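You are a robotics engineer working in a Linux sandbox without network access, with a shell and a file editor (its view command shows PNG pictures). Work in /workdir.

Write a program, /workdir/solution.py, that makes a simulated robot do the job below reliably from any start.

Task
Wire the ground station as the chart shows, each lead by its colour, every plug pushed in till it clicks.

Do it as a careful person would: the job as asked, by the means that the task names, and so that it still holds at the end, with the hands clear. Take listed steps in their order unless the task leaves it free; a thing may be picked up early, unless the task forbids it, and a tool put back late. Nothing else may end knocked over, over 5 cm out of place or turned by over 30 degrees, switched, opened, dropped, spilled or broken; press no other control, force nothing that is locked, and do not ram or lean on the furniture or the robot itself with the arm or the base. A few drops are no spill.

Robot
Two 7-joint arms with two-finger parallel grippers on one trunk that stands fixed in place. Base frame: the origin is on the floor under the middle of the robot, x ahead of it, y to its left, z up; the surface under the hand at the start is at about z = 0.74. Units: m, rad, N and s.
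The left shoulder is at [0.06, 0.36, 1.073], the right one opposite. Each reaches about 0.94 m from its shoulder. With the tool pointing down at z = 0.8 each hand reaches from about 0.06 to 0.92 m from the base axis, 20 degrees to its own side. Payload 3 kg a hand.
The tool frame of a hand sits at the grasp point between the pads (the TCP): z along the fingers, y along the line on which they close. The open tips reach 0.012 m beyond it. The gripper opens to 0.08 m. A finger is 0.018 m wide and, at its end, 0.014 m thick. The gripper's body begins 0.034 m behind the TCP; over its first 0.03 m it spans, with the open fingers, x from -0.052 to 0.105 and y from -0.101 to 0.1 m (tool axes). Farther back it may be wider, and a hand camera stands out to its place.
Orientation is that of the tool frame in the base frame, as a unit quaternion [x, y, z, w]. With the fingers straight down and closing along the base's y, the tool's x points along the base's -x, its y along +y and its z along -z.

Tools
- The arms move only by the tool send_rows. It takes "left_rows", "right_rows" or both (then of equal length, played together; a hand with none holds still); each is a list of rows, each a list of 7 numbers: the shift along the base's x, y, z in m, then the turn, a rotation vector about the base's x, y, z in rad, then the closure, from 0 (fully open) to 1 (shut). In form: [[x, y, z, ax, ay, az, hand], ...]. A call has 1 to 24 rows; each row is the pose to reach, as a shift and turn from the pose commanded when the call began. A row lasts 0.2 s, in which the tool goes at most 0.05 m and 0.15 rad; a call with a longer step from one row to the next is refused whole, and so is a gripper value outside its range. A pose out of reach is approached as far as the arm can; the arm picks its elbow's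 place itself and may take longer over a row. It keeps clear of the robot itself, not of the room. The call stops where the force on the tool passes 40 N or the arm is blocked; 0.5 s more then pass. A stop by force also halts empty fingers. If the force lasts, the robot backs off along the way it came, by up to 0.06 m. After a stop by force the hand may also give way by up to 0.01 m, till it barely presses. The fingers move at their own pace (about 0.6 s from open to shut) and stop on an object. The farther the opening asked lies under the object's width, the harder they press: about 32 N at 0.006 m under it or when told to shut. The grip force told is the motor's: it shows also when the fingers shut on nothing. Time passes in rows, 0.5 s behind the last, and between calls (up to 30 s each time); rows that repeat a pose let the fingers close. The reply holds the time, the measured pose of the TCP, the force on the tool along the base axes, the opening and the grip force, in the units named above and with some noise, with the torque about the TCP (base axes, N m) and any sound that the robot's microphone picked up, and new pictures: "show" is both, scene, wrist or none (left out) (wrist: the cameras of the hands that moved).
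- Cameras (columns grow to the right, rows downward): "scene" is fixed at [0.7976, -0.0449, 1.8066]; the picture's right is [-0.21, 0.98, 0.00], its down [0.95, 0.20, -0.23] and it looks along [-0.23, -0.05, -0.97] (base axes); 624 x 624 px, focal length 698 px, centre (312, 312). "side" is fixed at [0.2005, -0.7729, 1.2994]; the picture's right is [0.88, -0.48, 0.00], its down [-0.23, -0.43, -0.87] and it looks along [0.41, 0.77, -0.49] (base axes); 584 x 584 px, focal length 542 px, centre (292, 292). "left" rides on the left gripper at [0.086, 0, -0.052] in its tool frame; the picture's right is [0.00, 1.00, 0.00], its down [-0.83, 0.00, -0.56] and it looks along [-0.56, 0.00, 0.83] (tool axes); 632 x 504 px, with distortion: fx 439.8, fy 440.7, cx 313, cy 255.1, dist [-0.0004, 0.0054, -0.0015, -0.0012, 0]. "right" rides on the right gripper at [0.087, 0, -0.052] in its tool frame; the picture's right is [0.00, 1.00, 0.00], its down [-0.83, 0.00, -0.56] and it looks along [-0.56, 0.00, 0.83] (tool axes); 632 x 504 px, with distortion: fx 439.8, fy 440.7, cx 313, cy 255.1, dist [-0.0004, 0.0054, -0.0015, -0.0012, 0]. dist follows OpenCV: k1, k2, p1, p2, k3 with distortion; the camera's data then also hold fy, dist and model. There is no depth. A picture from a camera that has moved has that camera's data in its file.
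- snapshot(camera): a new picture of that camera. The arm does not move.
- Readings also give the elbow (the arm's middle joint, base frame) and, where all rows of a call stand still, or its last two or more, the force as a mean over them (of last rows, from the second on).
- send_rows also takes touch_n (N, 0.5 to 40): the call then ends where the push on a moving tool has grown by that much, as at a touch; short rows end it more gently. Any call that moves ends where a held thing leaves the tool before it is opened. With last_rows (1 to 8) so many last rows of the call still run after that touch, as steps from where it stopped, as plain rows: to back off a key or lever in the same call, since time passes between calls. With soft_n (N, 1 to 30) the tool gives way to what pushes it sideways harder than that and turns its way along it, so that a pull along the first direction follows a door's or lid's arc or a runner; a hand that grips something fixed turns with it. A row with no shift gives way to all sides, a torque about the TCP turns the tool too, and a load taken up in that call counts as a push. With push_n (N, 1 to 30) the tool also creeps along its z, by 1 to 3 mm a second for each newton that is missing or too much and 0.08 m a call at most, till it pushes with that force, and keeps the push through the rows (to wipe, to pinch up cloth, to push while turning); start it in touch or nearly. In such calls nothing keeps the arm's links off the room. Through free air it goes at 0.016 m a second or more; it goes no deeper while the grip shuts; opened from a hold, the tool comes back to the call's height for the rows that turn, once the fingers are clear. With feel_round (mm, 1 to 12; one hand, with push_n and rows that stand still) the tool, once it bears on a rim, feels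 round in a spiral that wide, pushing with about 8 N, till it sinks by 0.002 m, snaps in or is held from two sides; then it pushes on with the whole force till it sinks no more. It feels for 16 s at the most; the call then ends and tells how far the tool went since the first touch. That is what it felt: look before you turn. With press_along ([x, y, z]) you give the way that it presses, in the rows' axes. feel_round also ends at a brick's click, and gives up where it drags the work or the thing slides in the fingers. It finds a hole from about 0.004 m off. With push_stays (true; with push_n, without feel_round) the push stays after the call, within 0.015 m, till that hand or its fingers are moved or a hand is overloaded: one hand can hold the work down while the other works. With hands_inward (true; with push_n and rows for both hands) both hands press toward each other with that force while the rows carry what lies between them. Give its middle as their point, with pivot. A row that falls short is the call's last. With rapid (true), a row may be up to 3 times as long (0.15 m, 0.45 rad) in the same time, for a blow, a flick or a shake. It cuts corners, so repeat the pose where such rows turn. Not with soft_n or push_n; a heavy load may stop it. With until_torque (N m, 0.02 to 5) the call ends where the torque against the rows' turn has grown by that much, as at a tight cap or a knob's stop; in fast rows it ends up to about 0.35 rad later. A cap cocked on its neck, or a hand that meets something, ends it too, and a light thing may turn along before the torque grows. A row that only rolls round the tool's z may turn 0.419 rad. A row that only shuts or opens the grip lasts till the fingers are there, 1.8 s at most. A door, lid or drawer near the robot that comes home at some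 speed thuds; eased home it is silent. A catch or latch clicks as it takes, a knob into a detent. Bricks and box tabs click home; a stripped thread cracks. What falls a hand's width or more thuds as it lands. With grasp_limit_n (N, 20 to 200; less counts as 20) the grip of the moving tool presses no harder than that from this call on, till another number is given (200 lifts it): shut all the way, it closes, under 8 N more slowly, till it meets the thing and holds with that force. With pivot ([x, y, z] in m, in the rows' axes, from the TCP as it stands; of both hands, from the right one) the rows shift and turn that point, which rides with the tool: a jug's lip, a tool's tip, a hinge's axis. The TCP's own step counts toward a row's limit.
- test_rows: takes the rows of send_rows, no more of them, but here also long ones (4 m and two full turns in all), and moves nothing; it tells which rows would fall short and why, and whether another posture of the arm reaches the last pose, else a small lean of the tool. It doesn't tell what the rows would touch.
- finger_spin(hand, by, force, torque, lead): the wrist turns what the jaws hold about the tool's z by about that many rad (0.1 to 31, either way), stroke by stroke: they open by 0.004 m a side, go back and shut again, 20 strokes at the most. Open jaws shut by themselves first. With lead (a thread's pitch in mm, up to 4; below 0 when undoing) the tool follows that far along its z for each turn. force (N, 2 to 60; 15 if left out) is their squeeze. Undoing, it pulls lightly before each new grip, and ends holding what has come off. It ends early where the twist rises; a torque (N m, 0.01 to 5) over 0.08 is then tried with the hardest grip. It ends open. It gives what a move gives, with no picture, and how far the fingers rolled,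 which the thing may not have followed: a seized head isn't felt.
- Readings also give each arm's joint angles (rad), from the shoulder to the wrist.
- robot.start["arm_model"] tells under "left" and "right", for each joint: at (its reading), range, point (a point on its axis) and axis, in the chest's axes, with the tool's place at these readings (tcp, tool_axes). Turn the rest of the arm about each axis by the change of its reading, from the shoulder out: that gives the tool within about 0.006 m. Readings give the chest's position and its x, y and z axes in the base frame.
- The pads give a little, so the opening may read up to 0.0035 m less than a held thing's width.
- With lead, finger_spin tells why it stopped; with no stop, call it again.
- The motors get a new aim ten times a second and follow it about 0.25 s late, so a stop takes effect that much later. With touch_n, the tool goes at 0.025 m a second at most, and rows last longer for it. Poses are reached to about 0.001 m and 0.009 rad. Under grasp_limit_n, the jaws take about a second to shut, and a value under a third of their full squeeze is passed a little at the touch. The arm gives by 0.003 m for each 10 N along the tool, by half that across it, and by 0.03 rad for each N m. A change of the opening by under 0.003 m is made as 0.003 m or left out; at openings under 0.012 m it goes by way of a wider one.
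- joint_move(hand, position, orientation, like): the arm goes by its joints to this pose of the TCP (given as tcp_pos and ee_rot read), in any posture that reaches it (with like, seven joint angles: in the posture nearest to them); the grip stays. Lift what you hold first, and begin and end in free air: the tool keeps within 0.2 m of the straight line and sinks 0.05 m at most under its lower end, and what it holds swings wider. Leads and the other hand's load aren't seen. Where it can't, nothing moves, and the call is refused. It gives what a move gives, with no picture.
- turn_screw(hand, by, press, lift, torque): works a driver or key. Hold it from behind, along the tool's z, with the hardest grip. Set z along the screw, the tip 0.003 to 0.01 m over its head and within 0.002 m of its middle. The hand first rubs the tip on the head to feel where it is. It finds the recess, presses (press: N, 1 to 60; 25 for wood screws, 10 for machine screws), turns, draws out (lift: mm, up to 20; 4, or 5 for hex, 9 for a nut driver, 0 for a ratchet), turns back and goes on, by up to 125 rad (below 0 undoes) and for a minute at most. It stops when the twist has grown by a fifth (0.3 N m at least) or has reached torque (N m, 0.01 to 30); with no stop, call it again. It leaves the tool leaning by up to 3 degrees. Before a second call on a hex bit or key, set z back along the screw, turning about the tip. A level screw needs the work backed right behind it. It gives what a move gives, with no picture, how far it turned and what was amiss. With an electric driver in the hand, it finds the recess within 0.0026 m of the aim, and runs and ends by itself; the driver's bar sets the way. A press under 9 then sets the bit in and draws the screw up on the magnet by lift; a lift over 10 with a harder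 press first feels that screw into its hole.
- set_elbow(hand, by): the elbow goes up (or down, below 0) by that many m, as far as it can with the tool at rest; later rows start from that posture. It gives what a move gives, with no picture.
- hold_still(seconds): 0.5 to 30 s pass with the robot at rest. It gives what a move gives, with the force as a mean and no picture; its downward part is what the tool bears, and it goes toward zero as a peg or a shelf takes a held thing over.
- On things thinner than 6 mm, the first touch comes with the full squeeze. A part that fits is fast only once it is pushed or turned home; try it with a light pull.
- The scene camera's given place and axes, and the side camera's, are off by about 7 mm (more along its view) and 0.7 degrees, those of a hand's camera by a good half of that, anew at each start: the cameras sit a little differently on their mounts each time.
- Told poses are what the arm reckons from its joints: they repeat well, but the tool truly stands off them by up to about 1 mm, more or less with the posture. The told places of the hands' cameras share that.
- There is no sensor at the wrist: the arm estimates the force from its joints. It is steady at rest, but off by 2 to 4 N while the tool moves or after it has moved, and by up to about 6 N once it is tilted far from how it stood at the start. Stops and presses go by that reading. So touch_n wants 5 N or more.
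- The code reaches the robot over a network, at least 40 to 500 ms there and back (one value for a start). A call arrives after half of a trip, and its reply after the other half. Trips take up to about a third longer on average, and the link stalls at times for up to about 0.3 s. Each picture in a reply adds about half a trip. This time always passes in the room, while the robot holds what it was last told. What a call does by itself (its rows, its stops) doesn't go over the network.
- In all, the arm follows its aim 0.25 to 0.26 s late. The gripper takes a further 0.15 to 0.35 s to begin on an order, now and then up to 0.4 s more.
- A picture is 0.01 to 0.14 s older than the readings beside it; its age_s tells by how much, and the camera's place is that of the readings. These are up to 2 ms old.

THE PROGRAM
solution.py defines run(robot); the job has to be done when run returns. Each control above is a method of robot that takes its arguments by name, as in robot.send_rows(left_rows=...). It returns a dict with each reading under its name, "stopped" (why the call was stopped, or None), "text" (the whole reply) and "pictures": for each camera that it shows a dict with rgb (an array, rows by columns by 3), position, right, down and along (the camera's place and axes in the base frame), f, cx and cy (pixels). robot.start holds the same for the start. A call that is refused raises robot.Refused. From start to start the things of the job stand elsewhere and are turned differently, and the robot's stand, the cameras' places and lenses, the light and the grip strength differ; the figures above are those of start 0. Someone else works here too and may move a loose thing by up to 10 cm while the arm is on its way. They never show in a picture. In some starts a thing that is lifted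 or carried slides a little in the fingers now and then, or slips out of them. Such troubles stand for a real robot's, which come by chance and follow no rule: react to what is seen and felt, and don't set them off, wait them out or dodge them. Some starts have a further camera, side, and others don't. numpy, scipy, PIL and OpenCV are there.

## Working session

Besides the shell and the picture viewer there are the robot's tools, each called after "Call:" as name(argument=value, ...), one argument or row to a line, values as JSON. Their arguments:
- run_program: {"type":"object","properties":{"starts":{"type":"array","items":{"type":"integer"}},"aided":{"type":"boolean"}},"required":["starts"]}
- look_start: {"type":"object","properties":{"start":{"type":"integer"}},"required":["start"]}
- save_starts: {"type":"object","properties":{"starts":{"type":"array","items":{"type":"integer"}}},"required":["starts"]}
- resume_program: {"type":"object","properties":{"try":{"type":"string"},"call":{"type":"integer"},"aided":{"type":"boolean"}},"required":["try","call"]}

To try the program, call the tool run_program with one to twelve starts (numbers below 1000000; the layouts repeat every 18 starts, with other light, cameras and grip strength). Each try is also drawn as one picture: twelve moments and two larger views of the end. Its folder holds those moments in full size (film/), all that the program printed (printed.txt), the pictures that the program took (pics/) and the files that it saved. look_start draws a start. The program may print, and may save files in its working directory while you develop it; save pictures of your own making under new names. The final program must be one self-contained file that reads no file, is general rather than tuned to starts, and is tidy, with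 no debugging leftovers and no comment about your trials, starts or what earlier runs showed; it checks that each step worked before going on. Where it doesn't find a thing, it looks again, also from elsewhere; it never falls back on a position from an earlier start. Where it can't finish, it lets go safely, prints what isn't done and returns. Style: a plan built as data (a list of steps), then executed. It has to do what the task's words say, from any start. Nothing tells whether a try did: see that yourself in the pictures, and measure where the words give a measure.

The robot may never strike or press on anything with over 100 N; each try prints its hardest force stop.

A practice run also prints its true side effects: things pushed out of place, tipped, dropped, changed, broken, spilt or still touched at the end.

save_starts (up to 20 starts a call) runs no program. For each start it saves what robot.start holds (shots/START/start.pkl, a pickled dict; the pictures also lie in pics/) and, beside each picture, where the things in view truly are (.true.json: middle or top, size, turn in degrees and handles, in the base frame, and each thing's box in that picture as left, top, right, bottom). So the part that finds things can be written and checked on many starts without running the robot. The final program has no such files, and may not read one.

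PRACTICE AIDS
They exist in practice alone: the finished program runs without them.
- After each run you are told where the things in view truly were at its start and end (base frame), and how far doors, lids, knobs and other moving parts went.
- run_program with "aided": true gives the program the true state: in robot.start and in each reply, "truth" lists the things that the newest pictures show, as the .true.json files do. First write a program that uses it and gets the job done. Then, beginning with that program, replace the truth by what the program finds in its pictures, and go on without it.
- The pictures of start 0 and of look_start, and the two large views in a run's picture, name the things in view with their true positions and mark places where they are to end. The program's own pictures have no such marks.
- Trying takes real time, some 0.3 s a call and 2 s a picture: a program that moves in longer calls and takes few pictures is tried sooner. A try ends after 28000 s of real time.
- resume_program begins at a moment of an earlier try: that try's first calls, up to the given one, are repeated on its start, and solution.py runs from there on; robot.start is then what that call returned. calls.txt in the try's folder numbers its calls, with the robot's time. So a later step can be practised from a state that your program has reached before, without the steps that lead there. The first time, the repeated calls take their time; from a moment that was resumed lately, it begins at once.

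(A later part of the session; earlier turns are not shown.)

```bash
cd /workdir; cat src/p_job.py src/z_main.py
```

```text
# ---------------------------------------------------------------- the job

class Job:
    """The robot at the station, with what it has learnt and done so far."""

    CLEAR_HEIGHT = 0.080    # of the tool, with a held plug above the ones that are in
    STAND_OFF = 0.045       # of a plug from its seat, where it is measured in the fingers
    PUSHES = (24.0, 27.0, 30.0)

    def __init__(self, robot):
        self.arms = Arms(robot)
        self.station = {}
        self.wiring, self.mate = {}, {}
        self.filled = set()
        self.loose, self.plugs = {}, {}
        self.layout = None
        self.drawn_back = Counter()
        self.failed_grips = []
        self.shifts = 0

    # ---- getting to know the station

    def look_both(self, poses):
        """Both hands' views from these poses. High over the table, the arms' postures are put in order as well."""
        paths = {hand: [poses[hand]] for hand in HANDS}
        self.arms.move(paths, look=True)
        if any([self.arms.unwind(hand, poses[hand]) for hand in HANDS if poses[hand][2] > TABLE_Z + 0.35]):
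            self.arms.move(paths, look=True)
        return {hand: self.arms.view(hand) for hand in HANDS}

    def mirrored(self, u, v, w, yaw=0, pitch=0, shift=0.0):
        """A pose for each hand, on its own side of the station; angles in degrees."""
        return {hand: self.station[hand].pose(u, shift + v * SIDE[hand], w, deg(yaw) * SIDE[hand], deg(pitch))
                for hand in HANDS}

    def locate_station(self):
        for x, y, pitch in ((0.50, 0.20, -3), (0.45, 0.17, 12), (0.45, 0.28, -15), (0.55, 0.30, 10)):
            views = self.look_both({hand: np.array([x, y * SIDE[hand], 1.08, 0, deg(pitch)]) for hand in HANDS})
            if station := find_station(list(views.values())):
                self.station = {hand: station for hand in HANDS}
                return
        raise Trouble("the station wasn't found")

    def calibrate_cameras(self):
        views, fits = [], dict.fromkeys(HANDS)
        for places in (((-0.12, 0.16, 0.30, 0, 28), (-0.10, 0.16, 0.17, -28, 18), (-0.10, 0.17, 0.17, 28, 18),
                        (-0.07, 0.20, 0.14, 0, 10)),
                       ((-0.08, 0.17, 0.14, 0, 10, -0.09), (-0.08, 0.17, 0.14, 0, 10, 0.09))):
            views += [self.look_both(self.mirrored(*where)) for where in places]
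            fits = {hand: fits[hand] or calibrate([pair[hand] for pair in views], self.station[hand]) for hand in HANDS}
            if all(fits.values()):
                for hand in HANDS:
                    self.arms.mount[hand], self.station[hand] = fits[hand]
                return
        raise Trouble("the sockets weren't seen well enough")

    def study_chart(self):
        views = []
        for where in ((-0.12, 0.16, 0.31, 0, 34), (-0.10, 0.18, 0.28, -15, 38), (-0.08, 0.16, 0.30, 0, 36, 0.08),
                      (-0.08, 0.16, 0.30, 0, 36, -0.08)):
            views += self.look_both(self.mirrored(*where)).values()
            if wiring := read_chart(views, self.station["left"]):
                self.wiring, self.mate = wiring, mates(wiring)
                return
        raise Trouble("the chart couldn't be read")

    # ---- finding a plug

    def sight(self, view):
        return Sight(view, self.station[view.hand], [*self.filled, *self.loose])

    def survey(self, needed):
        """Look at the table from above and find the loose plugs; from more places if a needed colour's are missing."""
        empty = [socket for socket in SOCKETS if socket not in {*self.filled, *self.loose}]
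        sights, self.plugs = [], {}
        for hand in HANDS:
            self.arms.set_opening(hand, GRIP_OPENING)
        for where in ((-0.165, 0.21, 0.36, 0, -22), (-0.06, 0.38, 0.30, 0, -10), (-0.13, 0.19, 0.24, 0, -18, 0.12),
                      (-0.13, 0.19, 0.24, 0, -18, -0.12)):
            sights += [self.sight(view) for view in self.look_both(self.mirrored(*where)).values()]
            scene, complete = Scene(sights, self.station["left"]), True
            for socket in empty:
                wanted = 1 + (self.mate[socket] in empty)
                found = [plug for plug, _ in scene.plugs(self.wiring[socket])[:wanted]]
                complete &= len(found) == wanted or self.wiring[socket] not in needed
                if found:
                    self.plugs[socket] = self.plug_for(socket, found)
            if complete:
                break
        self.layout = Layout(scene, self.plugs, self.wiring, self.drawn_back)
        return scene

    def plug_for(self, socket, plugs):
        """Of a lead's loose plugs, the one that goes to this socket without crossing the other."""
        left = np.cross(UP, heading(self.station["left"].yaw) + 0.5 * sum(heading(plug[3]) for plug in plugs))
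        return max(plugs, key=lambda plug: plug[:3] @ left * (socket.v - self.mate[socket].v))

    def look_closely(self, scene, colour, plug, hand):
        """The scene with a close view of a plug added, and the plug in it; None if it has gone."""
        station, boxes = self.station[hand], obstacles(self.filled)
        middle = place(plug, [-0.012, 0, 0])
        poses = [moved(np.array([*middle[:2], station.origin[2] + height, yaw, deg(3)]), -0.013)
                 for turn in deg([0, 180, 30, -30, 150, -150, 60, -60, 90, -90]) for height in (0.085, 0.125, 0.165)
                 for yaw in [turn_for(hand, plug[3] + turn)]]
        pose = next((pose for pose in poses if strain(hand, pose) < np.inf and clearance(station, boxes, pose) > 0.008),
                    self.arms.pose[hand])
        if self.approach(hand, pose, look=True):
            return None
        sight = self.sight(self.arms.view(hand))
        near = [found for found, _ in sight.plugs(colour) if np.linalg.norm(found[:2] - plug[:2]) < 0.012]
        return (Scene([sight, *scene.sights], station), near[0]) if near else None

    def approach(self, hand, pose, look=False):
        """Bring a hand to a pose from above while the other gets out of its way; tell why that was stopped."""
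        idle = HANDS[hand == "left"]
        over = raised(pose, max(self.station[hand].origin[2] + 0.18 - pose[2], 0))
        return self.arms.move({hand: [over, pose], idle: [PARKED[idle]]}, look=look)

    # ---- taking hold and letting go

    def can_seat(self, hand, socket, pitch=deg(3)):
        """The cost of a hand's reaching a socket; infinite if it can't."""
        return strain(hand, seat(self.station[hand], socket) + [0, 0, 0.009, 0, pitch])

    def choose_grip(self, scene, socket, plug, hands, to_seat):
        """The best grip on a plug or its tail for one of these hands, and the test for other leads around it."""
        colour, boxes = self.wiring[socket], obstacles(self.filled)
        tail = scene.tail(colour, plug)
        taken = scene.clutter(colour, plug, tail)
        plug = np.array([*plug[:4], 0.0])
        neighbours = [other for other in self.plugs.values() if np.linalg.norm(other[:2] - plug[:2]) > 0.011]
        options = []
        for hand in hands:
            for cost, offset, pose, opening, facing in grip_poses(self.station[hand], plug, tail):
                pose[3] = turn_for(hand, pose[3])
                seating = self.can_seat(hand, socket, pose[4]) if facing and to_seat else np.inf
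                cost += strain(hand, pose) + 0.15 * abs(pose[3]) + min(seating, 2.0 + self.shifts)
                cost += 30 * max(-0.15 - SIDE[hand] * plug[1], 0)
                cost += sum(3 * np.exp(-np.linalg.norm((pose - failed) / [0.02, 0.02, 0.01, 1, 1]))
                            for failed in self.failed_grips)
                options.append(Grip(cost, hand, plug, offset, pose, pose, opening, seating < np.inf, False))
        best = None
        for grip in sorted((grip for grip in options if grip.cost < np.inf), key=lambda grip: grip.cost):
            station = self.station[grip.hand]
            if best and grip.cost >= best.cost:
                break
            if straddles(grip, neighbours):
                grip = grip._replace(cost=grip.cost + 4)
            for extra, entry in crowding(taken, station, grip):
                if ((not best or grip.cost + extra < best.cost)
                        and all(clearance(station, boxes, pose) > 0.003 for pose in (grip.pose, entry))):
                    best = grip._replace(cost=grip.cost + extra, entry=entry, crowded=extra > 0.5)
        if not best:
            raise Trouble(f"the {colour} plug can't be got at")
        return best, taken

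    def above(self, hand, pose, height):
        """A pose brought to this height over the table."""
        return np.array([*pose[:2], self.station[hand].origin[2] + height, *pose[3:]])

    def take(self, grip):
        """Come down with shut fingers, part them over a grip and take hold. Gives the grip as it was made, or None."""
        arms, hand = self.arms, grip.hand
        arms.set_opening(hand, 0.0)
        over = self.above(hand, grip.entry, self.CLEAR_HEIGHT)
        if arms.move({hand: [raised(over, max(arms.pose[hand][2] - over[2], 0)), over]}, speed=0.1):
            return None
        hover = raised(grip.pose, grip.entry[2] - grip.pose[2])
        if not arms.feel(hand, [grip.entry, hover]):
            arms.feel(hand, [raised(hover, arms.pose[hand][2] + 0.003 - hover[2])])
        arms.grip(hand, grip.opening)
        arms.feel(hand, [raised(grip.pose, height) for height in np.linspace(0.004, 0, 5)], limit=7)
        pose = arms.pose[hand]
        if np.linalg.norm((pose - grip.pose)[:2]) > 0.003 or pose[2] - grip.plug[2] > FINGER_TIP + 0.0025:
            return None
        arms.grip(hand, 0.0)
        return grip._replace(pose=pose) if self.holds(grip) else None

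    def holds(self, grip):
        low, high = (0.0095, 0.0132) if grip.offset < PLUG_HALF_LENGTH else (0.001, 0.005)
        return low < self.arms.opening(grip.hand) < high

    def let_go(self, hand, opening=GRIP_OPENING, wary=True):
        """Open the fingers and rise. If wary, feel for a cable that hangs on a finger, and give way to it."""
        arms = self.arms
        arms.grip(hand, opening)
        for limit in (8, 10, 14, 18):
            if arms.feel(hand, [self.above(hand, arms.pose[hand], 0.22 if wary else self.CLEAR_HEIGHT)], limit):
                break
            pull = arms.force(hand) * [1, 1, 0]
            goal = arms.pose[hand] + [*(0.03 * pull / max(np.linalg.norm(pull), 3)), 0, 0]
            if clearance(self.station[hand], obstacles(self.filled), goal) > 0.005:
                arms.feel(hand, [goal], limit)
        if not wary:
            arms.move({hand: [self.above(hand, arms.pose[hand], 0.14)]}, speed=0.12, rest=0)

    def fetch(self, socket, to_seat):
        """Look for a socket's plug and take hold of its lead. Gives the grip and the test for other leads, or None."""
        colour = self.wiring[socket]
        scene = self.survey([colour])
        if socket not in self.plugs:
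            raise Trouble(f"no loose {colour} plug was found")
        hand = self.choose_grip(scene, socket, self.plugs[socket], HANDS, to_seat)[0].hand
        if closer := self.look_closely(scene, colour, self.plugs[socket], hand):
            grip, taken = self.choose_grip(closer[0], socket, closer[1], [hand], to_seat)
            if made := self.take(grip):
                return made, taken
            self.failed_grips.append(grip.pose)
            self.let_go(hand, grip.opening)
        return None

    # ---- moving a plug to where it can be taken

    def free_spot(self, socket, grip, taken, earlier):
        """The hand pose that lays a held plug where it has room, facing the station, with those sockets filled."""
        hand, plug, station, boxes = grip.hand, grip.plug, self.station[grip.hand], obstacles(self.filled)
        rigid = grip.offset < 0.06
        turns = wrap(station.yaw + deg(np.array([-20, 0, 20])) - plug[3]) if rigid else [0.0]
        hardships = self.layout.parking(socket) + self.layout.hardship(socket, parked=True)(earlier)
        options = []
        for turn, (spot, hard) in itertools.product(turns, zip(PARKING[:, :2], hardships)):
            goal = np.array([*station.to_base([*spot, PLUG_HALF_WIDTH]), plug[3] + turn, 0.0])
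            pose = grip.pose + [0, 0, 0, turn, 0]
            pose[:2] = goal[:2] + Frame(np.zeros(3), turn).to_base(grip.pose[:3] - plug[:3])[:2]
            regrip = np.array([*goal[:2], goal[2] + 0.009, wrap(goal[3]), deg(3)])
            way = goal[:3] - plug[:3]
            cost = (strain(hand, pose) + min(strain(other, regrip) + self.can_seat(other, socket) for other in HANDS)
                    + np.linalg.norm(way) + 0.5 * abs(turn) + abs(spot[1] - socket.v)
                    + 60 * max(0.04 - np.linalg.norm(way), 0) + hard)
            if not rigid:
                cost += 30 * abs(way @ np.cross(UP, heading(plug[3]))) + 60 * max(way @ heading(plug[3]) + 0.04, 0)
            if self.mate[socket] in self.filled:
                anchor = place(seat(station, self.mate[socket]), [BOOT_END, 0, 0])
                cost += 100 * max(np.linalg.norm(place(goal, [BOOT_END, 0, 0]) - anchor) - 0.33, 0)
            options.append((cost, pose, goal, regrip))
        best = (np.inf, grip.pose)
        around = grid(np.linspace(-0.03, 0.03, 16), np.linspace(-0.036, 0.036, 25), [-0.002])
        for cost, pose, goal, regrip in sorted(options, key=lambda option: option[0]):
            if cost >= best[0]:
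                break
            cost += 30 * taken(place(goal, around)).mean()
            if (cost < best[0] and min(clearance(station, boxes, pose), clearance(station, boxes, regrip)) > 0.008
                    and all(clearance(station, boxes, passed) > 0.002
                            for passed in self.arms.spread(hand, self.shift_path(hand, pose), 0.15))):
                best = (cost, pose)
        return best[1]

    def shift_path(self, hand, goal):
        """Waypoints that lift a held lead a little, draw it away from the station and bring it over a goal."""
        start, back = self.arms.pose[hand], -heading(self.station[hand].yaw)
        up = raised(start, max(goal[2] + 0.018 - start[2], 0))
        return [up, up + [*(max((goal - start)[:3] @ back, 0) * back), 0, 0], raised(goal, up[2] - goal[2])]

    def shift(self, socket, grip, taken, earlier):
        """Draw a held plug out from where it lies, lay it down in the open and let go; tell whether it got there."""
        arms, hand = self.arms, grip.hand
        self.shifts += 1
        goal = self.free_spot(socket, grip, taken, earlier)
        arrived = arms.feel(hand, self.shift_path(hand, goal)) and self.holds(grip)
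        down = raised(arms.pose[hand], goal[2] - arms.pose[hand][2])
        arms.feel(hand, [raised(down, height) for height in np.linspace(0.004, 0.001, 4)], limit=7)
        self.let_go(hand, grip.opening, wary=bool(self.filled))
        return arrived

    def draw_back(self, socket, earlier):
        """Move a plug out of the way of the leads that go into those sockets first."""
        self.shifts = 0
        self.drawn_back[socket] += 1
        for _ in range(3):
            if (hold := self.fetch(socket, to_seat=False)) and self.shift(socket, *hold, earlier):
                return
        raise Trouble(f"the {self.wiring[socket]} plug couldn't be drawn back")

    # ---- seating a plug

    def ready_pose(self, socket, grip):
        """The hand pose that holds a plug in front of its socket."""
        return hand_pose_for(grip.pose, held_plug(grip, grip.pose), seat(self.station[grip.hand], socket, self.STAND_OFF))

    def carry(self, socket, grip):
        """Bring a held plug from the table to the front of its socket; tell whether it got there."""
        hand, station = grip.hand, self.station[grip.hand]
        ready = self.ready_pose(socket, grip)
        up = self.above(hand, self.arms.pose[hand], self.CLEAR_HEIGHT)
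        back = up - [*(max(station.to_local(up[:3])[0] + 0.06, 0) * heading(station.yaw)), 0, 0]
        return (self.arms.feel(hand, [up, back, self.above(hand, ready, self.CLEAR_HEIGHT), ready], look=True)
                and self.holds(grip))

    def measure_held(self, socket, grip):
        """The hand pose that takes the plug home as it now sits in the fingers, or None if there is none."""
        arms, hand, station = self.arms, grip.hand, self.station[grip.hand]
        pose = arms.reading(hand, station.yaw)
        plug, seen = fit_raised_plug(arms.view(hand), self.wiring[socket], held_plug(grip, pose), HELD)
        home = hand_pose_for(pose, plug, seat(station, socket))
        fits = seen > WELL_SEEN and abs(plug[4]) < deg(25) and strain(hand, moved(home, -0.005)) < np.inf
        return home if fits and clearance(station, obstacles(self.filled), home) > 0 else None

    def push_home(self, socket, grip):
        """Push a plug that is held in front of its socket in, till it clicks; then let go. Tell whether it did."""
        arms, hand = self.arms, grip.hand
        way, pin = heading(self.station[hand].yaw), PIN_LENGTH[socket.kind]
        for push in self.PUSHES:
            home = self.measure_held(socket, grip) if self.holds(grip) else None
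            if home is None:
                break
            ready = moved(home, -self.STAND_OFF)
            arms.feel(hand, [moved(home, -pin - 0.017), moved(home, -pin - 0.005)])
            arms.move({hand: [arms.pose[hand]]}, rest=3, push_n=push, feel_round=4, press_along=way.tolist())
            if arms.heard_click():
                self.filled.add(socket)
                self.let_go(hand, wary=grip.crowded)
                return True
            arms.feel(hand, [moved(arms.pose[hand], -0.02), ready], limit=25, look=True)
        return False

    def put_back(self, socket, grip, taken):
        """Lay down a plug that didn't go in, if it is still held, and let go."""
        if self.holds(grip):
            pose = np.array([*self.arms.pose[grip.hand][:2], grip.pose[2], self.arms.pose[grip.hand][3], grip.pose[4]])
            self.shift(socket, grip._replace(pose=pose, plug=held_plug(grip, pose)), taken, self.filled)
        else:
            self.let_go(grip.hand)

    def wire(self, socket):
        """Bring the plug that the chart asks for into a socket."""
        self.shifts = 0
        for _ in range(6):
            if not (hold := self.fetch(socket, to_seat=True)):
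                continue
            if not hold[0].direct:
                self.shift(socket, *hold, self.filled)
            elif self.carry(socket, hold[0]) and self.push_home(socket, hold[0]):
                return
            else:
                self.put_back(socket, *hold)
        raise Trouble(f"the {self.wiring[socket]} plug didn't go into {socket.name}")

    def reseat(self, socket):
        """Take a plug that stands loose in its socket and push it in anew."""
        hand, plug = self.loose.pop(socket)
        pose = raised(moved(plug, -0.002), 0.0085) + [0, 0, 0, 0, deg(3) - plug[4]]
        grip = Grip(0.0, hand, plug, 0.002, pose, raised(pose, 0.012), GRIP_OPENING, True, False)
        self.approach(hand, self.above(hand, pose, 0.14))
        if self.take(grip):
            self.arms.feel(hand, [moved(pose, -0.02), self.ready_pose(socket, grip)], limit=25, look=True)
            if self.push_home(socket, grip):
                return
        self.put_back(socket, grip._replace(pose=raised(pose, PLUG_HALF_WIDTH - SOCKET_HEIGHT),
                                            plug=raised(plug, PLUG_HALF_WIDTH - SOCKET_HEIGHT)),
                      lambda points: np.zeros(len(points)))
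        raise Trouble(f"the {self.wiring[socket]} plug didn't go back into {socket.name}")

    def inspect(self):
        """Look down on every socket, and note those whose plug is missing or not home."""
        self.loose = {}
        self.arms.move({hand: [pose] for hand, pose in self.mirrored(-0.08, 0.2, 0.22).items()})
        for groups in ((SOCKETS[:3], SOCKETS[5:8]), (SOCKETS[3:5], SOCKETS[8:])):
            views = self.look_both({hand: self.station[hand].pose(-0.02, np.mean([s.v for s in group]), 0.17, 0, deg(-10))
                                    for hand, group in zip(HANDS, groups)})
            for hand, group in zip(HANDS, groups):
                for socket in group:
                    home = seat(self.station[hand], socket)
                    plug, seen = fit_raised_plug(views[hand], self.wiring[socket], home, SEATED)
                    short = (home - plug)[:3] @ heading(home[3])
                    print("INSPECT", SOCKETS.index(socket), socket in self.filled, round(seen, 3), ((plug - home) * [1e3, 1e3, 1e3, 57, 57]).round(1))
                    if seen < WELL_SEEN or short > 0.002:
                        self.filled.discard(socket)
                    if seen > WELL_SEEN and socket not in self.filled:
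                        self.loose[socket] = (hand, plug)
        self.arms.move({hand: [raised(self.arms.pose[hand], 0.05)] for hand in HANDS})
        if len(self.filled) < len(SOCKETS):
            raise Trouble("not every plug is home")

    def withdraw(self):
        self.arms.move({hand: [raised(self.arms.pose[hand], max(TABLE_Z + 0.2 - self.arms.pose[hand][2], 0)), PARKED[hand]]
                        for hand in HANDS})


# ---------------------------------------------------------------- the plan

Step = namedtuple("Step", "action arguments", defaults=[()])
SETTING_UP = (Step("locate_station"), Step("calibrate_cameras"), Step("study_chart"))
LOOK = Step("survey", (COLOURS,))
MOST_STEPS, MOST_FAILURES = 90, 3


def make_plan(job, failures):
    """The steps that fill every empty socket, from how the leads last lay, with the looks that check the work."""
    done = job.filled | set(job.loose)
    order = job.layout.order(done)
    clearing, wiring = [], []
    for socket, awkward in order:
        if awkward:
            clearing.append(Step("draw_back", (socket, frozenset(done))))
        wiring += [Step("wire", (socket,))] + [LOOK] * (job.mate[socket] in done and socket != order[-1][0])
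        done.add(socket)
    plan = [Step("reseat", (socket,)) for socket in job.loose] + clearing + [LOOK] * bool(clearing) + wiring
    plan = [step for step in plan if failures[step] < MOST_FAILURES]
    while plan and plan[0] == LOOK:
        del plan[0]
    return plan + [Step("inspect")]


def execute(job, step):
    """Carry out a step; tell whether it worked."""
    try:
        getattr(job, step.action)(*step.arguments)
    except (Trouble, job.arms.robot.Refused) as trouble:
        print(f"Step {step.action} failed: {trouble}")
        return False
    return True


def run(robot):
    job, failures = Job(robot), Counter()
    plan = [LOOK] if all(execute(job, step) for step in SETTING_UP) else []
    for _ in range(MOST_STEPS):
        if not plan:
            break
        step = plan.pop(0)
        if not execute(job, step):
            failures[step] += 1
            plan = [LOOK] if failures[step] <= MOST_FAILURES else []
        elif step == LOOK:
            # Leads move one another, so the rest of the plan is made anew from each look at the table.
            plan = make_plan(job, failures)
    job.withdraw()
    missing = [socket.name for socket in SOCKETS if socket not in job.filled]
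    print("Not wired: " + ", ".join(missing) if missing else "All plugs are in.")
```

```bash
cd /workdir; cat src/dev.py vz.py m4.py all18.py tr.py top.py; ls runs runs/* | head -150
```

```text
import pickle as _pickle, time as _time, builtins as _b, traceback as _tb
_real_run = run
class _Logged:
    def __init__(s, robot):
        s._r = robot; s.start = robot.start; s.Refused = robot.Refused
        s.log = [("start", {}, s.pack(robot.start))]
    def pack(s, rep):
        rep = dict(rep)
        if "pictures" in rep:
            rep["pictures"] = {c: {**v, "rgb": cv2.imencode(".png", np.asarray(v["rgb"]))[1]} for c, v in rep["pictures"].items()}
        return rep
    def __getattr__(s, name):
        f = getattr(s._r, name)
        def call(**kw):
            rep = f(**kw)
            s.log.append((name, kw, s.pack(rep)))
            if rep.get("stopped") or rep.get("heard"):
                print("   <", str(rep.get("stopped"))[:150], rep.get("heard"))
            for h in HANDS:
                if np.linalg.norm(rep.get(h + "_force", 0)) > 12: print("   F", h, rep[h + "_force"])
            return rep
        return call
_events = []
def _fmt(job, x):
    st = job.station.get("left")
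    if isinstance(x, Socket): return f"#{SOCKETS.index(x)}{job.wiring.get(x, '')}"
    if isinstance(x, Grip): return f"G({x.cost:.1f} {x.hand} {_fmt(job, x.pose)} off{x.offset*1000:.0f} {'D' if x.direct else 'shift'}{' crowded' if x.crowded else ''}{' side' if np.linalg.norm((x.entry - x.pose)[:2]) > 0.01 else ''})"
    if isinstance(x, dict): return " ".join(_fmt(job, k) + _fmt(job, v) for k, v in x.items())
    if isinstance(x, np.ndarray) and x.shape == (5,):
        l = st.to_local(x[:3]) * 1000
        return f"[{l[0]:.1f} {l[1]:.1f} {l[2]:.1f} {np.degrees(x[3]):.0f}° {np.degrees(x[4]):.1f}°]"
    if isinstance(x, (tuple, list, set, frozenset)): return "(" + " ".join(filter(None, (_fmt(job, y) for y in x))) + ")"
    if isinstance(x, Scene) or callable(x): return ""
    if isinstance(x, float): return f"{x:.4f}"
    return str(x)
def _wrap(name, r):
    f = getattr(Job, name)
    def g(job, *a, **k):
        c0 = len(r.log)
        if name in ("wire", "draw_back", "reseat"): print(name.upper(), _fmt(job, a[0]))
        out = f(job, *a, **k)
        if name == "survey": out_, out = out, dict(job.plugs)
        if name not in ("wire", "draw_back", "reseat"): print(" ", name, "->", _fmt(job, out))
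        plain = lambda xs: [tuple(x) if isinstance(x, (Grip, Socket)) else {SOCKETS.index(k): v for k, v in x.items()} if isinstance(x, dict) else [SOCKETS.index(k) for k in x] if isinstance(x, (set, frozenset, list)) and all(isinstance(k, Socket) for k in x) else x for x in xs if not (isinstance(x, Scene) or callable(x))]
        _events.append((name, c0, len(r.log), plain(a), plain(out if type(out) is tuple else [out]),
                        {h: (job.arms.mount[h], job.station[h].origin, job.station[h].yaw) for h in job.station}, [SOCKETS.index(s) for s in job.filled]))
        return out_ if name == "survey" else out
    setattr(Job, name, g)
def run(robot):
    r = _Logged(robot)
    out = open("trace.txt", "w")
    lines = []
    def p(*a, **k):
        _b.print(f"[{len(r.log)-1} {r.log[-1][2].get('time_s')}]", *a, file=out, flush=True)
        lines.append(" ".join(map(str, a)))
    globals()["print"] = p
    np.set_printoptions(precision=4, suppress=True, linewidth=200)
    for name in _TRACED:
        if hasattr(Job, name): _wrap(name, r)
    t = _time.time()
    try:
        _real_run(r)
    except BaseException:
        p(_tb.format_exc()); raise
    finally:
        _pickle.dump(r.log, open("log.pkl", "wb")); _pickle.dump(_events, open("events.pkl", "wb"))
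        _b.print(f"real {_time.time()-t:.0f}s cpu {_time.process_time():.0f}s;", lines[-1][:200] if lines else "", "| robot", r.log[-1][2].get("time_s"))
_TRACED = "wire draw_back reseat survey choose_grip look_closely take free_spot shift carry measure_held put_back push_home inspect".split()
_fit = fit_raised_plug
def fit_raised_plug(view, colour, guess, spread):
    p, s = _fit(view, colour, guess, spread)
    if spread is HELD: print("    held", ((p - guess) * [1e3, 1e3, 1e3, 57, 57]).round(1), round(s, 3))
    return p, s
_plan = make_plan
def make_plan(job, failures):
    plan = _plan(job, failures)
    print("PLAN", " ".join(a[0] + ">" + b[0] for a, b in job.layout.stacked), "|", " ".join(s.action[0].replace("w", "") + (_fmt(job, s.arguments[0])[1:3] if s.arguments else "") for s in plan if s != LOOK))
    return plan
from tl import *
from core import *
def overlay(S,c,plugs,centre=None,half=None,zoom=None,size=400):
    v=S.view
    if centre is None: centre=v.project(plugs[0][:3])
    if half is None: half=int(0.035*440/np.linalg.norm(plugs[0][:3]-v.position))
    z=size/(2*half)
    M=np.array([[-z,0,size/2+z*centre[0]],[0,-z,size/2+z*centre[1]]])
    im=cv2.warpAffine(v.rgb,M,(size,size),flags=cv2.INTER_CUBIC)
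    m=cv2.warpAffine(S.masks[c].astype(np.uint8),M,(size,size),flags=cv2.INTER_NEAREST)
    im[cv2.morphologyEx(m,cv2.MORPH_GRADIENT,np.ones((2,2),np.uint8))>0]=(0,255,255)
    for p in plugs:
        for q in v.project(place(p,plug_outline(v,p))):
            cv2.circle(im,tuple(np.round(M@np.r_[q,1]).astype(int).tolist()),1,(255,0,255),-1)
    return im
WIRING=dict(zip(SOCKETS,[dict(r='red',y='yellow',g='green',w='white',b='blue')[c] for c in 'ryygwrgbwb']))
class Run:
    def __init__(s,d):
        if not d.startswith('/'): d=glob.glob(f'/workdir/runs/{d}')[0]
        s.d=d; s.L=pickle.load(open(d+'/log.pkl','rb')); s.E=pickle.load(open(d+'/events.pkl','rb'))
        s.cal=s.E[-1][5]; s.st={h:Frame(c[1],c[2]) for h,c in s.cal.items()}
    def rep(s,i):
        r=dict(s.L[i][2]); r['pictures']={k:{**v,'rgb':cv2.imdecode(v['rgb'],1)} for k,v in r.get('pictures',{}).items()}; return r
    def view(s,i,h=None):
        r=s.rep(i); h=h or [k for k in r['pictures'] if k in HANDS][0]
        return View(r,h,s.cal[h][0])
    def filled(s,i):
        e=[e for e in s.E if e[2]<=i+1]; return [SOCKETS[k] for k in e[-1][6]] if e else []
    def sight(s,i,h=None):
        v=s.view(i,h); return Sight(v,s.st[v.hand],s.filled(i))
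    def truth(s,i,c):
        out=[]
        for t in s.L[i][2].get('truth',[]):
            if t['name']==c+' plug':
                yaw=np.radians(t['yaw']+90); p=np.array(t['centre'])
                out.append(np.r_[p+heading(yaw)*(0.024-t['size'][2]/2),yaw,np.radians(90-t['tilt'])])
        return out
    def pics(s,idx,path='v/w.png',nc=3,scale=1):
        ims=[]
        for i in idx:
            for h,p in s.rep(i)['pictures'].items():
                im=p['rgb'][::-1,::-1] if h in HANDS else p['rgb']
                ims.append(label(cv2.resize(im,None,fx=scale,fy=scale,interpolation=cv2.INTER_AREA),f'{i} {h}'))
        mont(ims,nc,path)
    def show(s,idx):
        for i in idx:
            n,kw,r=s.L[i]
            hs=[h for h in HANDS if h+'_rows' in kw] or ([kw['hand']] if 'hand' in kw else [])
            print(i,n,{k:(len(v) if 'rows' in k else v) for k,v in kw.items()},r.get('time_s'),(r.get('stopped') or '')[:90],r.get('heard') or '')
            for h in hs:
                R=Rotation.from_quat(r[h+'_ee_rot']).as_matrix(); yaw=np.arctan2(-R[0,1],R[1,1]); pitch=np.arctan2(R[:,2]@heading(yaw),-R[2,2])
                print('    ',h,(s.st[h].to_local(r[h+'_tcp_pos'])*1000).round(1),np.degrees([yaw,pitch]).round(1),'last row',np.round(kw.get(h+'_rows',[[0]])[-1],4),'F',r[h+'_force'],'w',r[h+'_width'],'q',r[h+'_joint angles'])
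            extra=[k for k in r if k not in s.L[0][2] and not k.endswith('mean force') and 'allow' not in k and k not in('truth','heard')]
            if extra: print('    ',{k:r[k] for k in extra})
            odd=[l for l in r['text'].split('\n') if l.split(':')[0] not in r and 'allow' not in l]
            if odd: print('    TEXT',odd)
from vz import *
from top import surveys
import time,sys
from collections import Counter
def layout(R,i):
    sights=[R.sight(j,h) for j in range(i,i+2) if len(R.L[j][2].get('pictures',{}))==2 and (j==i or R.st['left'].to_local(R.L[j][2]['left_tcp_pos'])[1]>0.37 and R.L[j][2]['left_tcp_pos'][2]>1.0 and R.st['left'].to_local(R.L[j][2]['left_tcp_pos'])[0]>-0.07) for h in HANDS]
    sc=Scene(sights,R.st['left']); job=Job.__new__(Job); job.station=R.st; job.mate=mates(WIRING); F=R.filled(i); plugs={}
    for s in SOCKETS:
        if s not in F:
            f=[p for p,_ in sc.plugs(WIRING[s])[:1+(job.mate[s] not in F)]]
            if f: plugs[s]=job.plug_for(s,f)
    return Layout(sc,plugs,WIRING,Counter()),F
if __name__=='__main__':
  for n in sys.argv[1:]:
    R=Run(n); t=time.time(); Y,F=layout(R,surveys(R)[0]); o=Y.order(F); done=set(F); out=[]
    for s,d in o:
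        if d:
            c=0.8+Y.parking(s)+Y.hardship(s,True)(done); j=c.argmin(); p=Y.spots[s]
            out.append(f'{SOCKETS.index(s)}{WIRING[s][0]}*({p[0]*1e3:.0f},{p[1]*1e3:.0f}>{PARKING[j,0]*1e3:.0f},{PARKING[j,1]*1e3:.0f} {c[j]:.1f})')
        else:
            c=Y.hardship(s,False)(done)[0]; out.append(f'{SOCKETS.index(s)}{WIRING[s][0]}'+(f'({c:.1f})' if c>0.15 else ''))
        done.add(s)
    print(n[9:],' '.join(a[0]+'>'+b[0] for a,b in Y.stacked),'|',' '.join(out),f'{time.time()-t:.1f}s')
from vz import *
from top import top
RUNS={0:'011_start36',1:'011_start37',2:'011_start38',3:'011_start39',4:'011_start40',5:'011_start41',6:'009_start6',7:'011_start43',8:'009_start8',9:'011_start45',10:'009_start10',11:'009_start11',12:'009_start12',13:'009_start13',14:'011_start50',15:'011_start51',16:'011_start52',17:'011_start53'}
if __name__=='__main__':
    ims=[]
    for k,n in RUNS.items():
        R=Run(n); st=[l for l in open(R.d+'/trace.txt') if 'PLAN' in l][0].split('PLAN')[1].split('|')[0]
        i=[e[1] for e in R.E if e[0]=='survey'][0]
        ims.append(label(top(R,i,res=0.0015,w=0.004,us=(0.04,-0.37)),f'{k} x{R.st["left"].origin[0]:.2f} y{R.st["left"].origin[1]:.2f} {st}'))
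    mont(ims,3,'v/w.png')
import sys,re,glob
def short(g):
    g=re.sub(r'\.\d(?=[ °\]])','',g); return g.replace('left','L').replace('right','R')
for name in sys.argv[1:]:
  name,*rng=name.split(':')
  for d in sorted(glob.glob(f'/workdir/runs/{name}')):
    L=open(d+'/trace.txt').read().split('\n')
    print('==',d.split('/')[-1]); blocks=[]; oks=[]
    def flush():
        if oks: print('  ok:',' '.join(oks)); oks.clear()
    for l in L:
        if re.search(r'\] (WIRE|DRAW_BACK|RESEAT|PLAN|INSPECT 0|Step|All|Not)',l) or not blocks: blocks.append([])
        blocks[-1].append(l)
    for b in blocks:
        t='\n'.join(b); n=int(re.match(r'\[(\d+)',b[0]).group(1))
        if rng and not int(rng[0])<=n<=int(rng[1]): continue
        stops=[l for l in b if ('  < ' in l and 'snap' not in l) or '   F ' in l]
        if not rng and not stops and t.count('take ->')==1 and t.count('look_closely')==1 and ('push_home -> True' in t and t.count('measure_held')==1 or 'DRAW' in b[0] and 'shift -> True' in t):
            g=re.findall(r'take -> G\((.*)\)',t)[-1]
            oks.append(('d' if 'DRAW' in b[0] else '')+b[0].split()[-1][1:3]+('t' if int(re.search(r'off(\d+)',g).group(1))>14 else '')+('c' if 'crowded' in g else '')+('s' if 'side' in g else '')); continue
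        if 'INSPECT' in b[0]:
            flush(); v=[l.split('INSPECT ')[1].replace('[',' ').split()[:4] for l in b if 'INSPECT' in l]
            print('  INSPECT',' '.join(f"{a[0]}:{a[3]}"+('' if a[1]=='True' else 'F')+('' if float(a[2])>0.07 else f'(q{a[2]})') for a in v)); continue
        if 'PLAN' not in b[0]: flush()
        for l in b:
            l=re.sub(r'stopped in row (\d+) \((\w)\w+ hand\): (the force on the tool )?',r'\2 row\1 ',l); l=re.sub(r'; the commanded pose.*?(\S+)$',r' \1',l); l=re.sub(r' +',' ',l)
            l=l.replace('changed by as much as was asked','touch').replace('it sank and bears again, or is held from two sides','sank')
            if 'inspect ->' in l or not l or ('survey' in l and len(l)>150): continue
            if not rng and re.search(r'survey|look_closely -> \(|carry -> True|measure_held -> \[|PLAN|shift -> True|take -> G|snap',l): continue
            if not rng and 'choose_grip' in l and any('look_closely -> (' in m for m in b[b.index(next(x for x in b if x.startswith(l.split(']')[0]) and 'choose_grip' in x))+1:][:1]): continue
            print('   ',short(re.sub(r'^\[(\d+) [\d.]+\]',r'\1',l))[:150] if not rng else l[:170])
    flush()
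from vz import *
def top(R,i,res=0.0013,w=0.012,us=(0.08,-0.36),vs=(0.48,-0.48)):
    U=np.arange(us[0],us[1],-res); V=np.arange(vs[0],vs[1],-res); G=grid(U,V,[w]).reshape(len(U),len(V),3)
    out=np.zeros((len(U),len(V),3),np.float32)
    for h in HANDS:
        if h not in R.L[i][2]['pictures']: continue
        v=R.view(i,h); im=v.sample(v.rgb,R.st[h].to_base(G))
        m=(im.sum(2)>0)&((G[...,1]*SIDE[h]>0)|(out.sum(2)==0))
        out[m]=im[m]
    out=np.clip(out*1.3,0,255).astype(np.uint8)
    for u in (-0.1,-0.2,-0.3): out[int((us[0]-u)/res),::6]=255
    return out
def surveys(R): return [e[1] for e in R.E if e[0]=='survey']
if __name__=='__main__':
    ims=[]
    for a in sys.argv[1:]:
        n,*idx=a.split(':'); R=Run(n); S=surveys(R)
        for k in idx:
            i=S[int(k)] if int(k)<0 else min(S,key=lambda s:abs(s-int(k)))
            ims.append(label(top(R,i),f'{n} {i}'))
    mont(ims,2,'v/w.png')
runs:
002_start0
003_start0
004_start0
005_start1
005_start10
005_start13
005_start15
005_start17
005_start2
005_start3
005_start4
005_start7
005_start9
006_start0
006_start3
007_start0
007_start15
007_start3
007_start9
008_start1
008_start2
008_start3
008_start4
008_start5
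008_start6
008_start7
008_start8
009_start10
009_start11
009_start12
009_start13
009_start2
009_start5
009_start6
009_start8
010_start2
011_start36
011_start37
011_start38
011_start39
011_start40
011_start41
011_start43
011_start45
011_start50
011_start51
011_start52
011_start53

runs/002_start0:
calls.txt
film
film.png
log.pkl
pics
printed.txt
solution.py

runs/003_start0:
calls.txt
film
film.png
log.pkl
pics
printed.txt
solution.py

runs/004_start0:
calls.txt
film
film.png
log.pkl
pics
printed.txt
solution.py

runs/005_start1:
calls.txt
film
film.png
log.pkl
printed.txt
solution.py

runs/005_start10:
calls.txt
film
film.png
log.pkl
printed.txt
solution.py

runs/005_start13:
calls.txt
film
film.png
log.pkl
printed.txt
solution.py

runs/005_start15:
calls.txt
film
film.png
log.pkl
printed.txt
solution.py

runs/005_start17:
calls.txt
film
film.png
log.pkl
printed.txt
solution.py

runs/005_start2:
calls.txt
film
film.png
log.pkl
printed.txt
solution.py

runs/005_start3:
calls.txt
film
film.png
log.pkl
printed.txt
solution.py

runs/005_start4:
calls.txt
film
film.png
log.pkl
printed.txt
solution.py

runs/005_start7:
calls.txt
film
film.png
log.pkl
printed.txt
solution.py

runs/005_start9:
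```

```bash
cd /workdir; python3 all18.py; python3 tr.py '011_start38' '011_start39' '011_start43' '011_start51' '011_start53' | cut -c1-200
```

```text
== 011_start38
  ok: d7bt d4wt d8w d3gc d6g d0r d9b 9b 7b 1y
    135 WIRE #2yellow
    137 choose_grip -> (G(5 R [-187 -51 13 119° 3°] off104 shift))
    142 free_spot -> [-247 -28 13 119° 3°]
    148 choose_grip -> (G(0 L [-265 -12 15 -71° 3°] off2 D))
    155 held [-0 0. 0 0 -0] 0.093
    160 push_home -> True
  ok: 4w 8w
    191 WIRE #3green
    195 choose_grip -> (G(4 R [-200 -133 15 27° 3°] off2 D crowded side))
    201 < r row23 touch None
    201 carry -> False
    201 free_spot -> [-222 -1 16 20° 3°]
    202 < r row4 touch None
    205 shift -> False
    205 put_back -> None
    207 choose_grip -> (G(1 R [-136 -7 18 53° 3°] off2 D crowded))
    213 held [-1 -0 0 0 -0] 0.1
    217 push_home -> True
  ok: 6g 5rs 0r
  INSPECT 0:1. 1:1.7 2:1.6 5:1.9 6:0.7 7:-1.1 3:0.5 4:0.3 8:-0.2 9:11.4(q0.067)
    264 All plugs are in.
== 011_start39
  ok: d7b d0r d6g d3g 1y 2y 4w 8w 9b 7bcs
    139 DRAW_BACK #3green
    141 choose_grip -> (G(3 R [-145 -165 17 32° 3°] off2 shift crowded))
    146 free_spot -> [-222 -15 17 20° 3°]
    147 < r row7 touch None
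    150 < r row9 touch None
    151 < None thud
    152 shift -> False
    154 choose_grip -> (G(4 R [-152 -154 17 34° 3°] off2 shift crowded))
    159 free_spot -> [-222 -15 17 20° 3°]
    160 < r row6 touch None
    163 < r row8 touch None
    164 < None thud
    165 shift -> False
    167 choose_grip -> (G(5 R [-161 -152 17 31° 3°] off2 shift crowded))
    172 free_spot -> [-222 -15 17 20° 3°]
    173 < r row5 touch None
    176 < r row8 touch None
    177 < None thud
    178 shift -> False
    178 Step draw_back failed: the green plug couldn't be drawn back
    179 DRAW_BACK #3green
    181 choose_grip -> (G(3 R [-156 -153 17 29° 3°] off2 shift crowded))
    186 free_spot -> [-222 -15 17 20° 3°]
    187 < r row6 touch None
    190 < r row8 touch None
    192 shift -> False
    194 choose_grip -> (G(3 R [-158 -150 17 30° 3°] off2 shift))
    199 free_spot -> [-222 -15 17 20° 3°]
    200 < r row6 touch None
    201 < r row6 passed its limit at 94 N (the readings are from after the stop) None
    203 shift -> False
    205 choose_grip -> (G(5 R [-176 -150 17 44° 3°] off2 shift))
    210 free_spot -> [-222 -15 17 20° 3°]
    211 < r row5 touch None
    214 shift -> False
    214 Step draw_back failed: the green plug couldn't be drawn back
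  ok: 3gc 6g 5r 0r
  INSPECT 0:0.6 1:1.4 2:1.2 5:0.4 6:0.5 7:0.2 3:-0.1 4:-0.7 8:-1. 9:-1.6
    275 All plugs are in.
== 011_start43
  ok: d7bt d3g d6g d0r 9b 7b 2y 1y 3g
    125 WIRE #6green
    127 choose_grip -> (G(5 R [-149 -267 13 103° 3°] off40 shift))
    133 free_spot -> [-156 -39 13 156° 3°]
    134 < r row24 touch None
    137 < r row7 touch None
    139 < r row7 touch None
    141 < None pop
    141 shift -> False
    146 choose_grip -> (G(0 R [-114 -65 14 -27° 3°] off2 D))
    152 held [-0 0 -0 -0 -0] 0.104
    157 push_home -> True
  ok: d4wt 4wc 8w 5r 0r
  INSPECT 0:-0.3 1:1. 2:0.7 5:0.7 6:-0.6 7:0.(q0.0) 3:0.2 4:0.5 8:-0. 9:-0.
    228 Step inspect failed: not every plug is home
  ok: d7bt 7b
  INSPECT 0:0. 1:1. 2:0.6 5:0.5 6:-1. 7:-1. 3:-0. 4:0.1 8:0.2 9:0.1
    259 All plugs are in.
== 011_start51
  ok: d7b d3g d6g
    43 DRAW_BACK #5red
    44 Step draw_back failed: the red plug can't be got at
    45 DRAW_BACK #5red
    46 Step draw_back failed: the red plug can't be got at
  ok: d0r 8w 4w 9b
    102 WIRE #7blue
    104 choose_grip -> (G(0 R [-98 73 17 42° 3°] off2 D))
    111 held [ 0 -0 -0 0. -1] 0.121
    113 < r row4 sank None
    114 held [-0 -0 -0 0 -5] 0.122
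    119 push_home -> True
  ok: 1y 2y 3g 6g
    176 WIRE #5red
    177 Step wire failed: the red plug can't be got at
    178 WIRE #5red
    179 Step wire failed: the red plug can't be got at
    180 WIRE #5red
    181 Step wire failed: the red plug can't be got at
  ok: 0r
  INSPECT 0:0.2 1:1.1 2:0.7 5:1.5F(q0.01) 6:-0.2 7:-0.3 3:-0.4 4:0.1 8:0. 9:0.3
    200 Step inspect failed: not every plug is home
  INSPECT 0:0.4 1:1.2 2:0.8 5:1.7F(q0.009) 6:-0.2 7:-0.1 3:-0.4 4:0.1 8:0.1 9:0.5
    205 Step inspect failed: not every plug is home
  INSPECT 0:0.3 1:1.3 2:0.9 5:1.2F(q0.008) 6:0. 7:-0.1 3:-0.7 4:-0.1 8:0.1 9:0.3
    211 Step inspect failed: not every plug is home
  INSPECT 0:0.2 1:1.1 2:0.8 5:1.7F(q0.01) 6:0. 7:0. 3:-0.6 4:-0. 8:0. 9:0.1
    216 Step inspect failed: not every plug is home
    217 Not wired: POWER 12 V
== 011_start53
  ok: d4w
    19 DRAW_BACK #5red
    21 choose_grip -> (G(5 L [-94 190 13 39° 3°] off88 shift))
    25 < l row6 touch None
    26 take -> None
    30 choose_grip -> (G(6 L [-147 142 13 44° 3°] off160 shift))
    35 free_spot -> [-222 128 13 44° 3°]
    37 < l row6 touch None
  ok: d0r d3g d6g 4w 8w 9b 7bs d5r d1y
    156 DRAW_BACK #2yellow
    158 Step draw_back failed: the yellow plug can't be got at
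  ok: d1y
    171 DRAW_BACK #2yellow
    172 < l row3 the held thing L the tool thud
    172 Step draw_back failed: the yellow plug can't be got at
    173 DRAW_BACK #2yellow
    175 choose_grip -> (G(16 R [-88 -90 13 31° 11°] off128 shift crowded))
    180 take -> None
    184 choose_grip -> (G(10 R [-98 -77 13 34° 11°] off128 shift crowded side))
    189 take -> None
    192 Step draw_back failed: the yellow plug can't be got at
  ok: 5r 0r 1y
    234 WIRE #2yellow
    235 choose_grip -> (G(12 R [-69 -109 13 -14° 11°] off152 shift crowded side))
    236 look_closely -> None
    237 choose_grip -> (G(16 R [-74 -105 13 -8° 11°] off160 shift crowded side))
    238 look_closely -> None
    239 choose_grip -> (G(16 R [-73 -106 12 -5° 3°] off160 shift crowded side))
    240 look_closely -> None
    242 choose_grip -> (G(8 L [-79 -127 14 -13° 11°] off168 shift side))
    247 take -> None
    250 Step wire failed: the yellow plug can't be got at
    251 WIRE #2yellow
    252 Step wire failed: the yellow plug can't be got at
    253 WIRE #2yellow
    254 Step wire failed: the yellow plug can't be got at
  ok: 3g 6g
  INSPECT 0:0.3 1:1. 2:10.2F(q0.033) 5:1.5 6:0.7 7:0.7 3:-0.1 4:-0.1 8:0.1 9:0.2
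    287 Step inspect failed: not every plug is home
    288 DRAW_BACK #2yellow
    289 Step draw_back failed: the yellow plug can't be got at
    290 DRAW_BACK #2yellow
    291 Step draw_back failed: the yellow plug can't be got at
    292 DRAW_BACK #2yellow
    293 Step draw_back failed: the yellow plug can't be got at
  INSPECT 0:0.1 1:0.9 2:10.F(q0.031) 5:1.7 6:0.7 7:0.6 3:-0. 4:-0.1 8:0.1 9:0.5
    298 Step inspect failed: not every plug is home
  INSPECT 0:0.5 1:1.4 2:10.4F(q0.033) 5:1.7 6:0.6 7:0.3 3:-0.1 4:-0.2 8:0.1 9:0.2
    303 Step inspect failed: not every plug is home
  INSPECT 0:0.1 1:1. 2:10.1F(q0.035) 5:1.4 6:0.5 7:0.3 3:-0.1 4:-0.1 8:-0. 9:0.1
    308 Step inspect failed: not every plug is home
    309 Not wired: RECORDER IN
```

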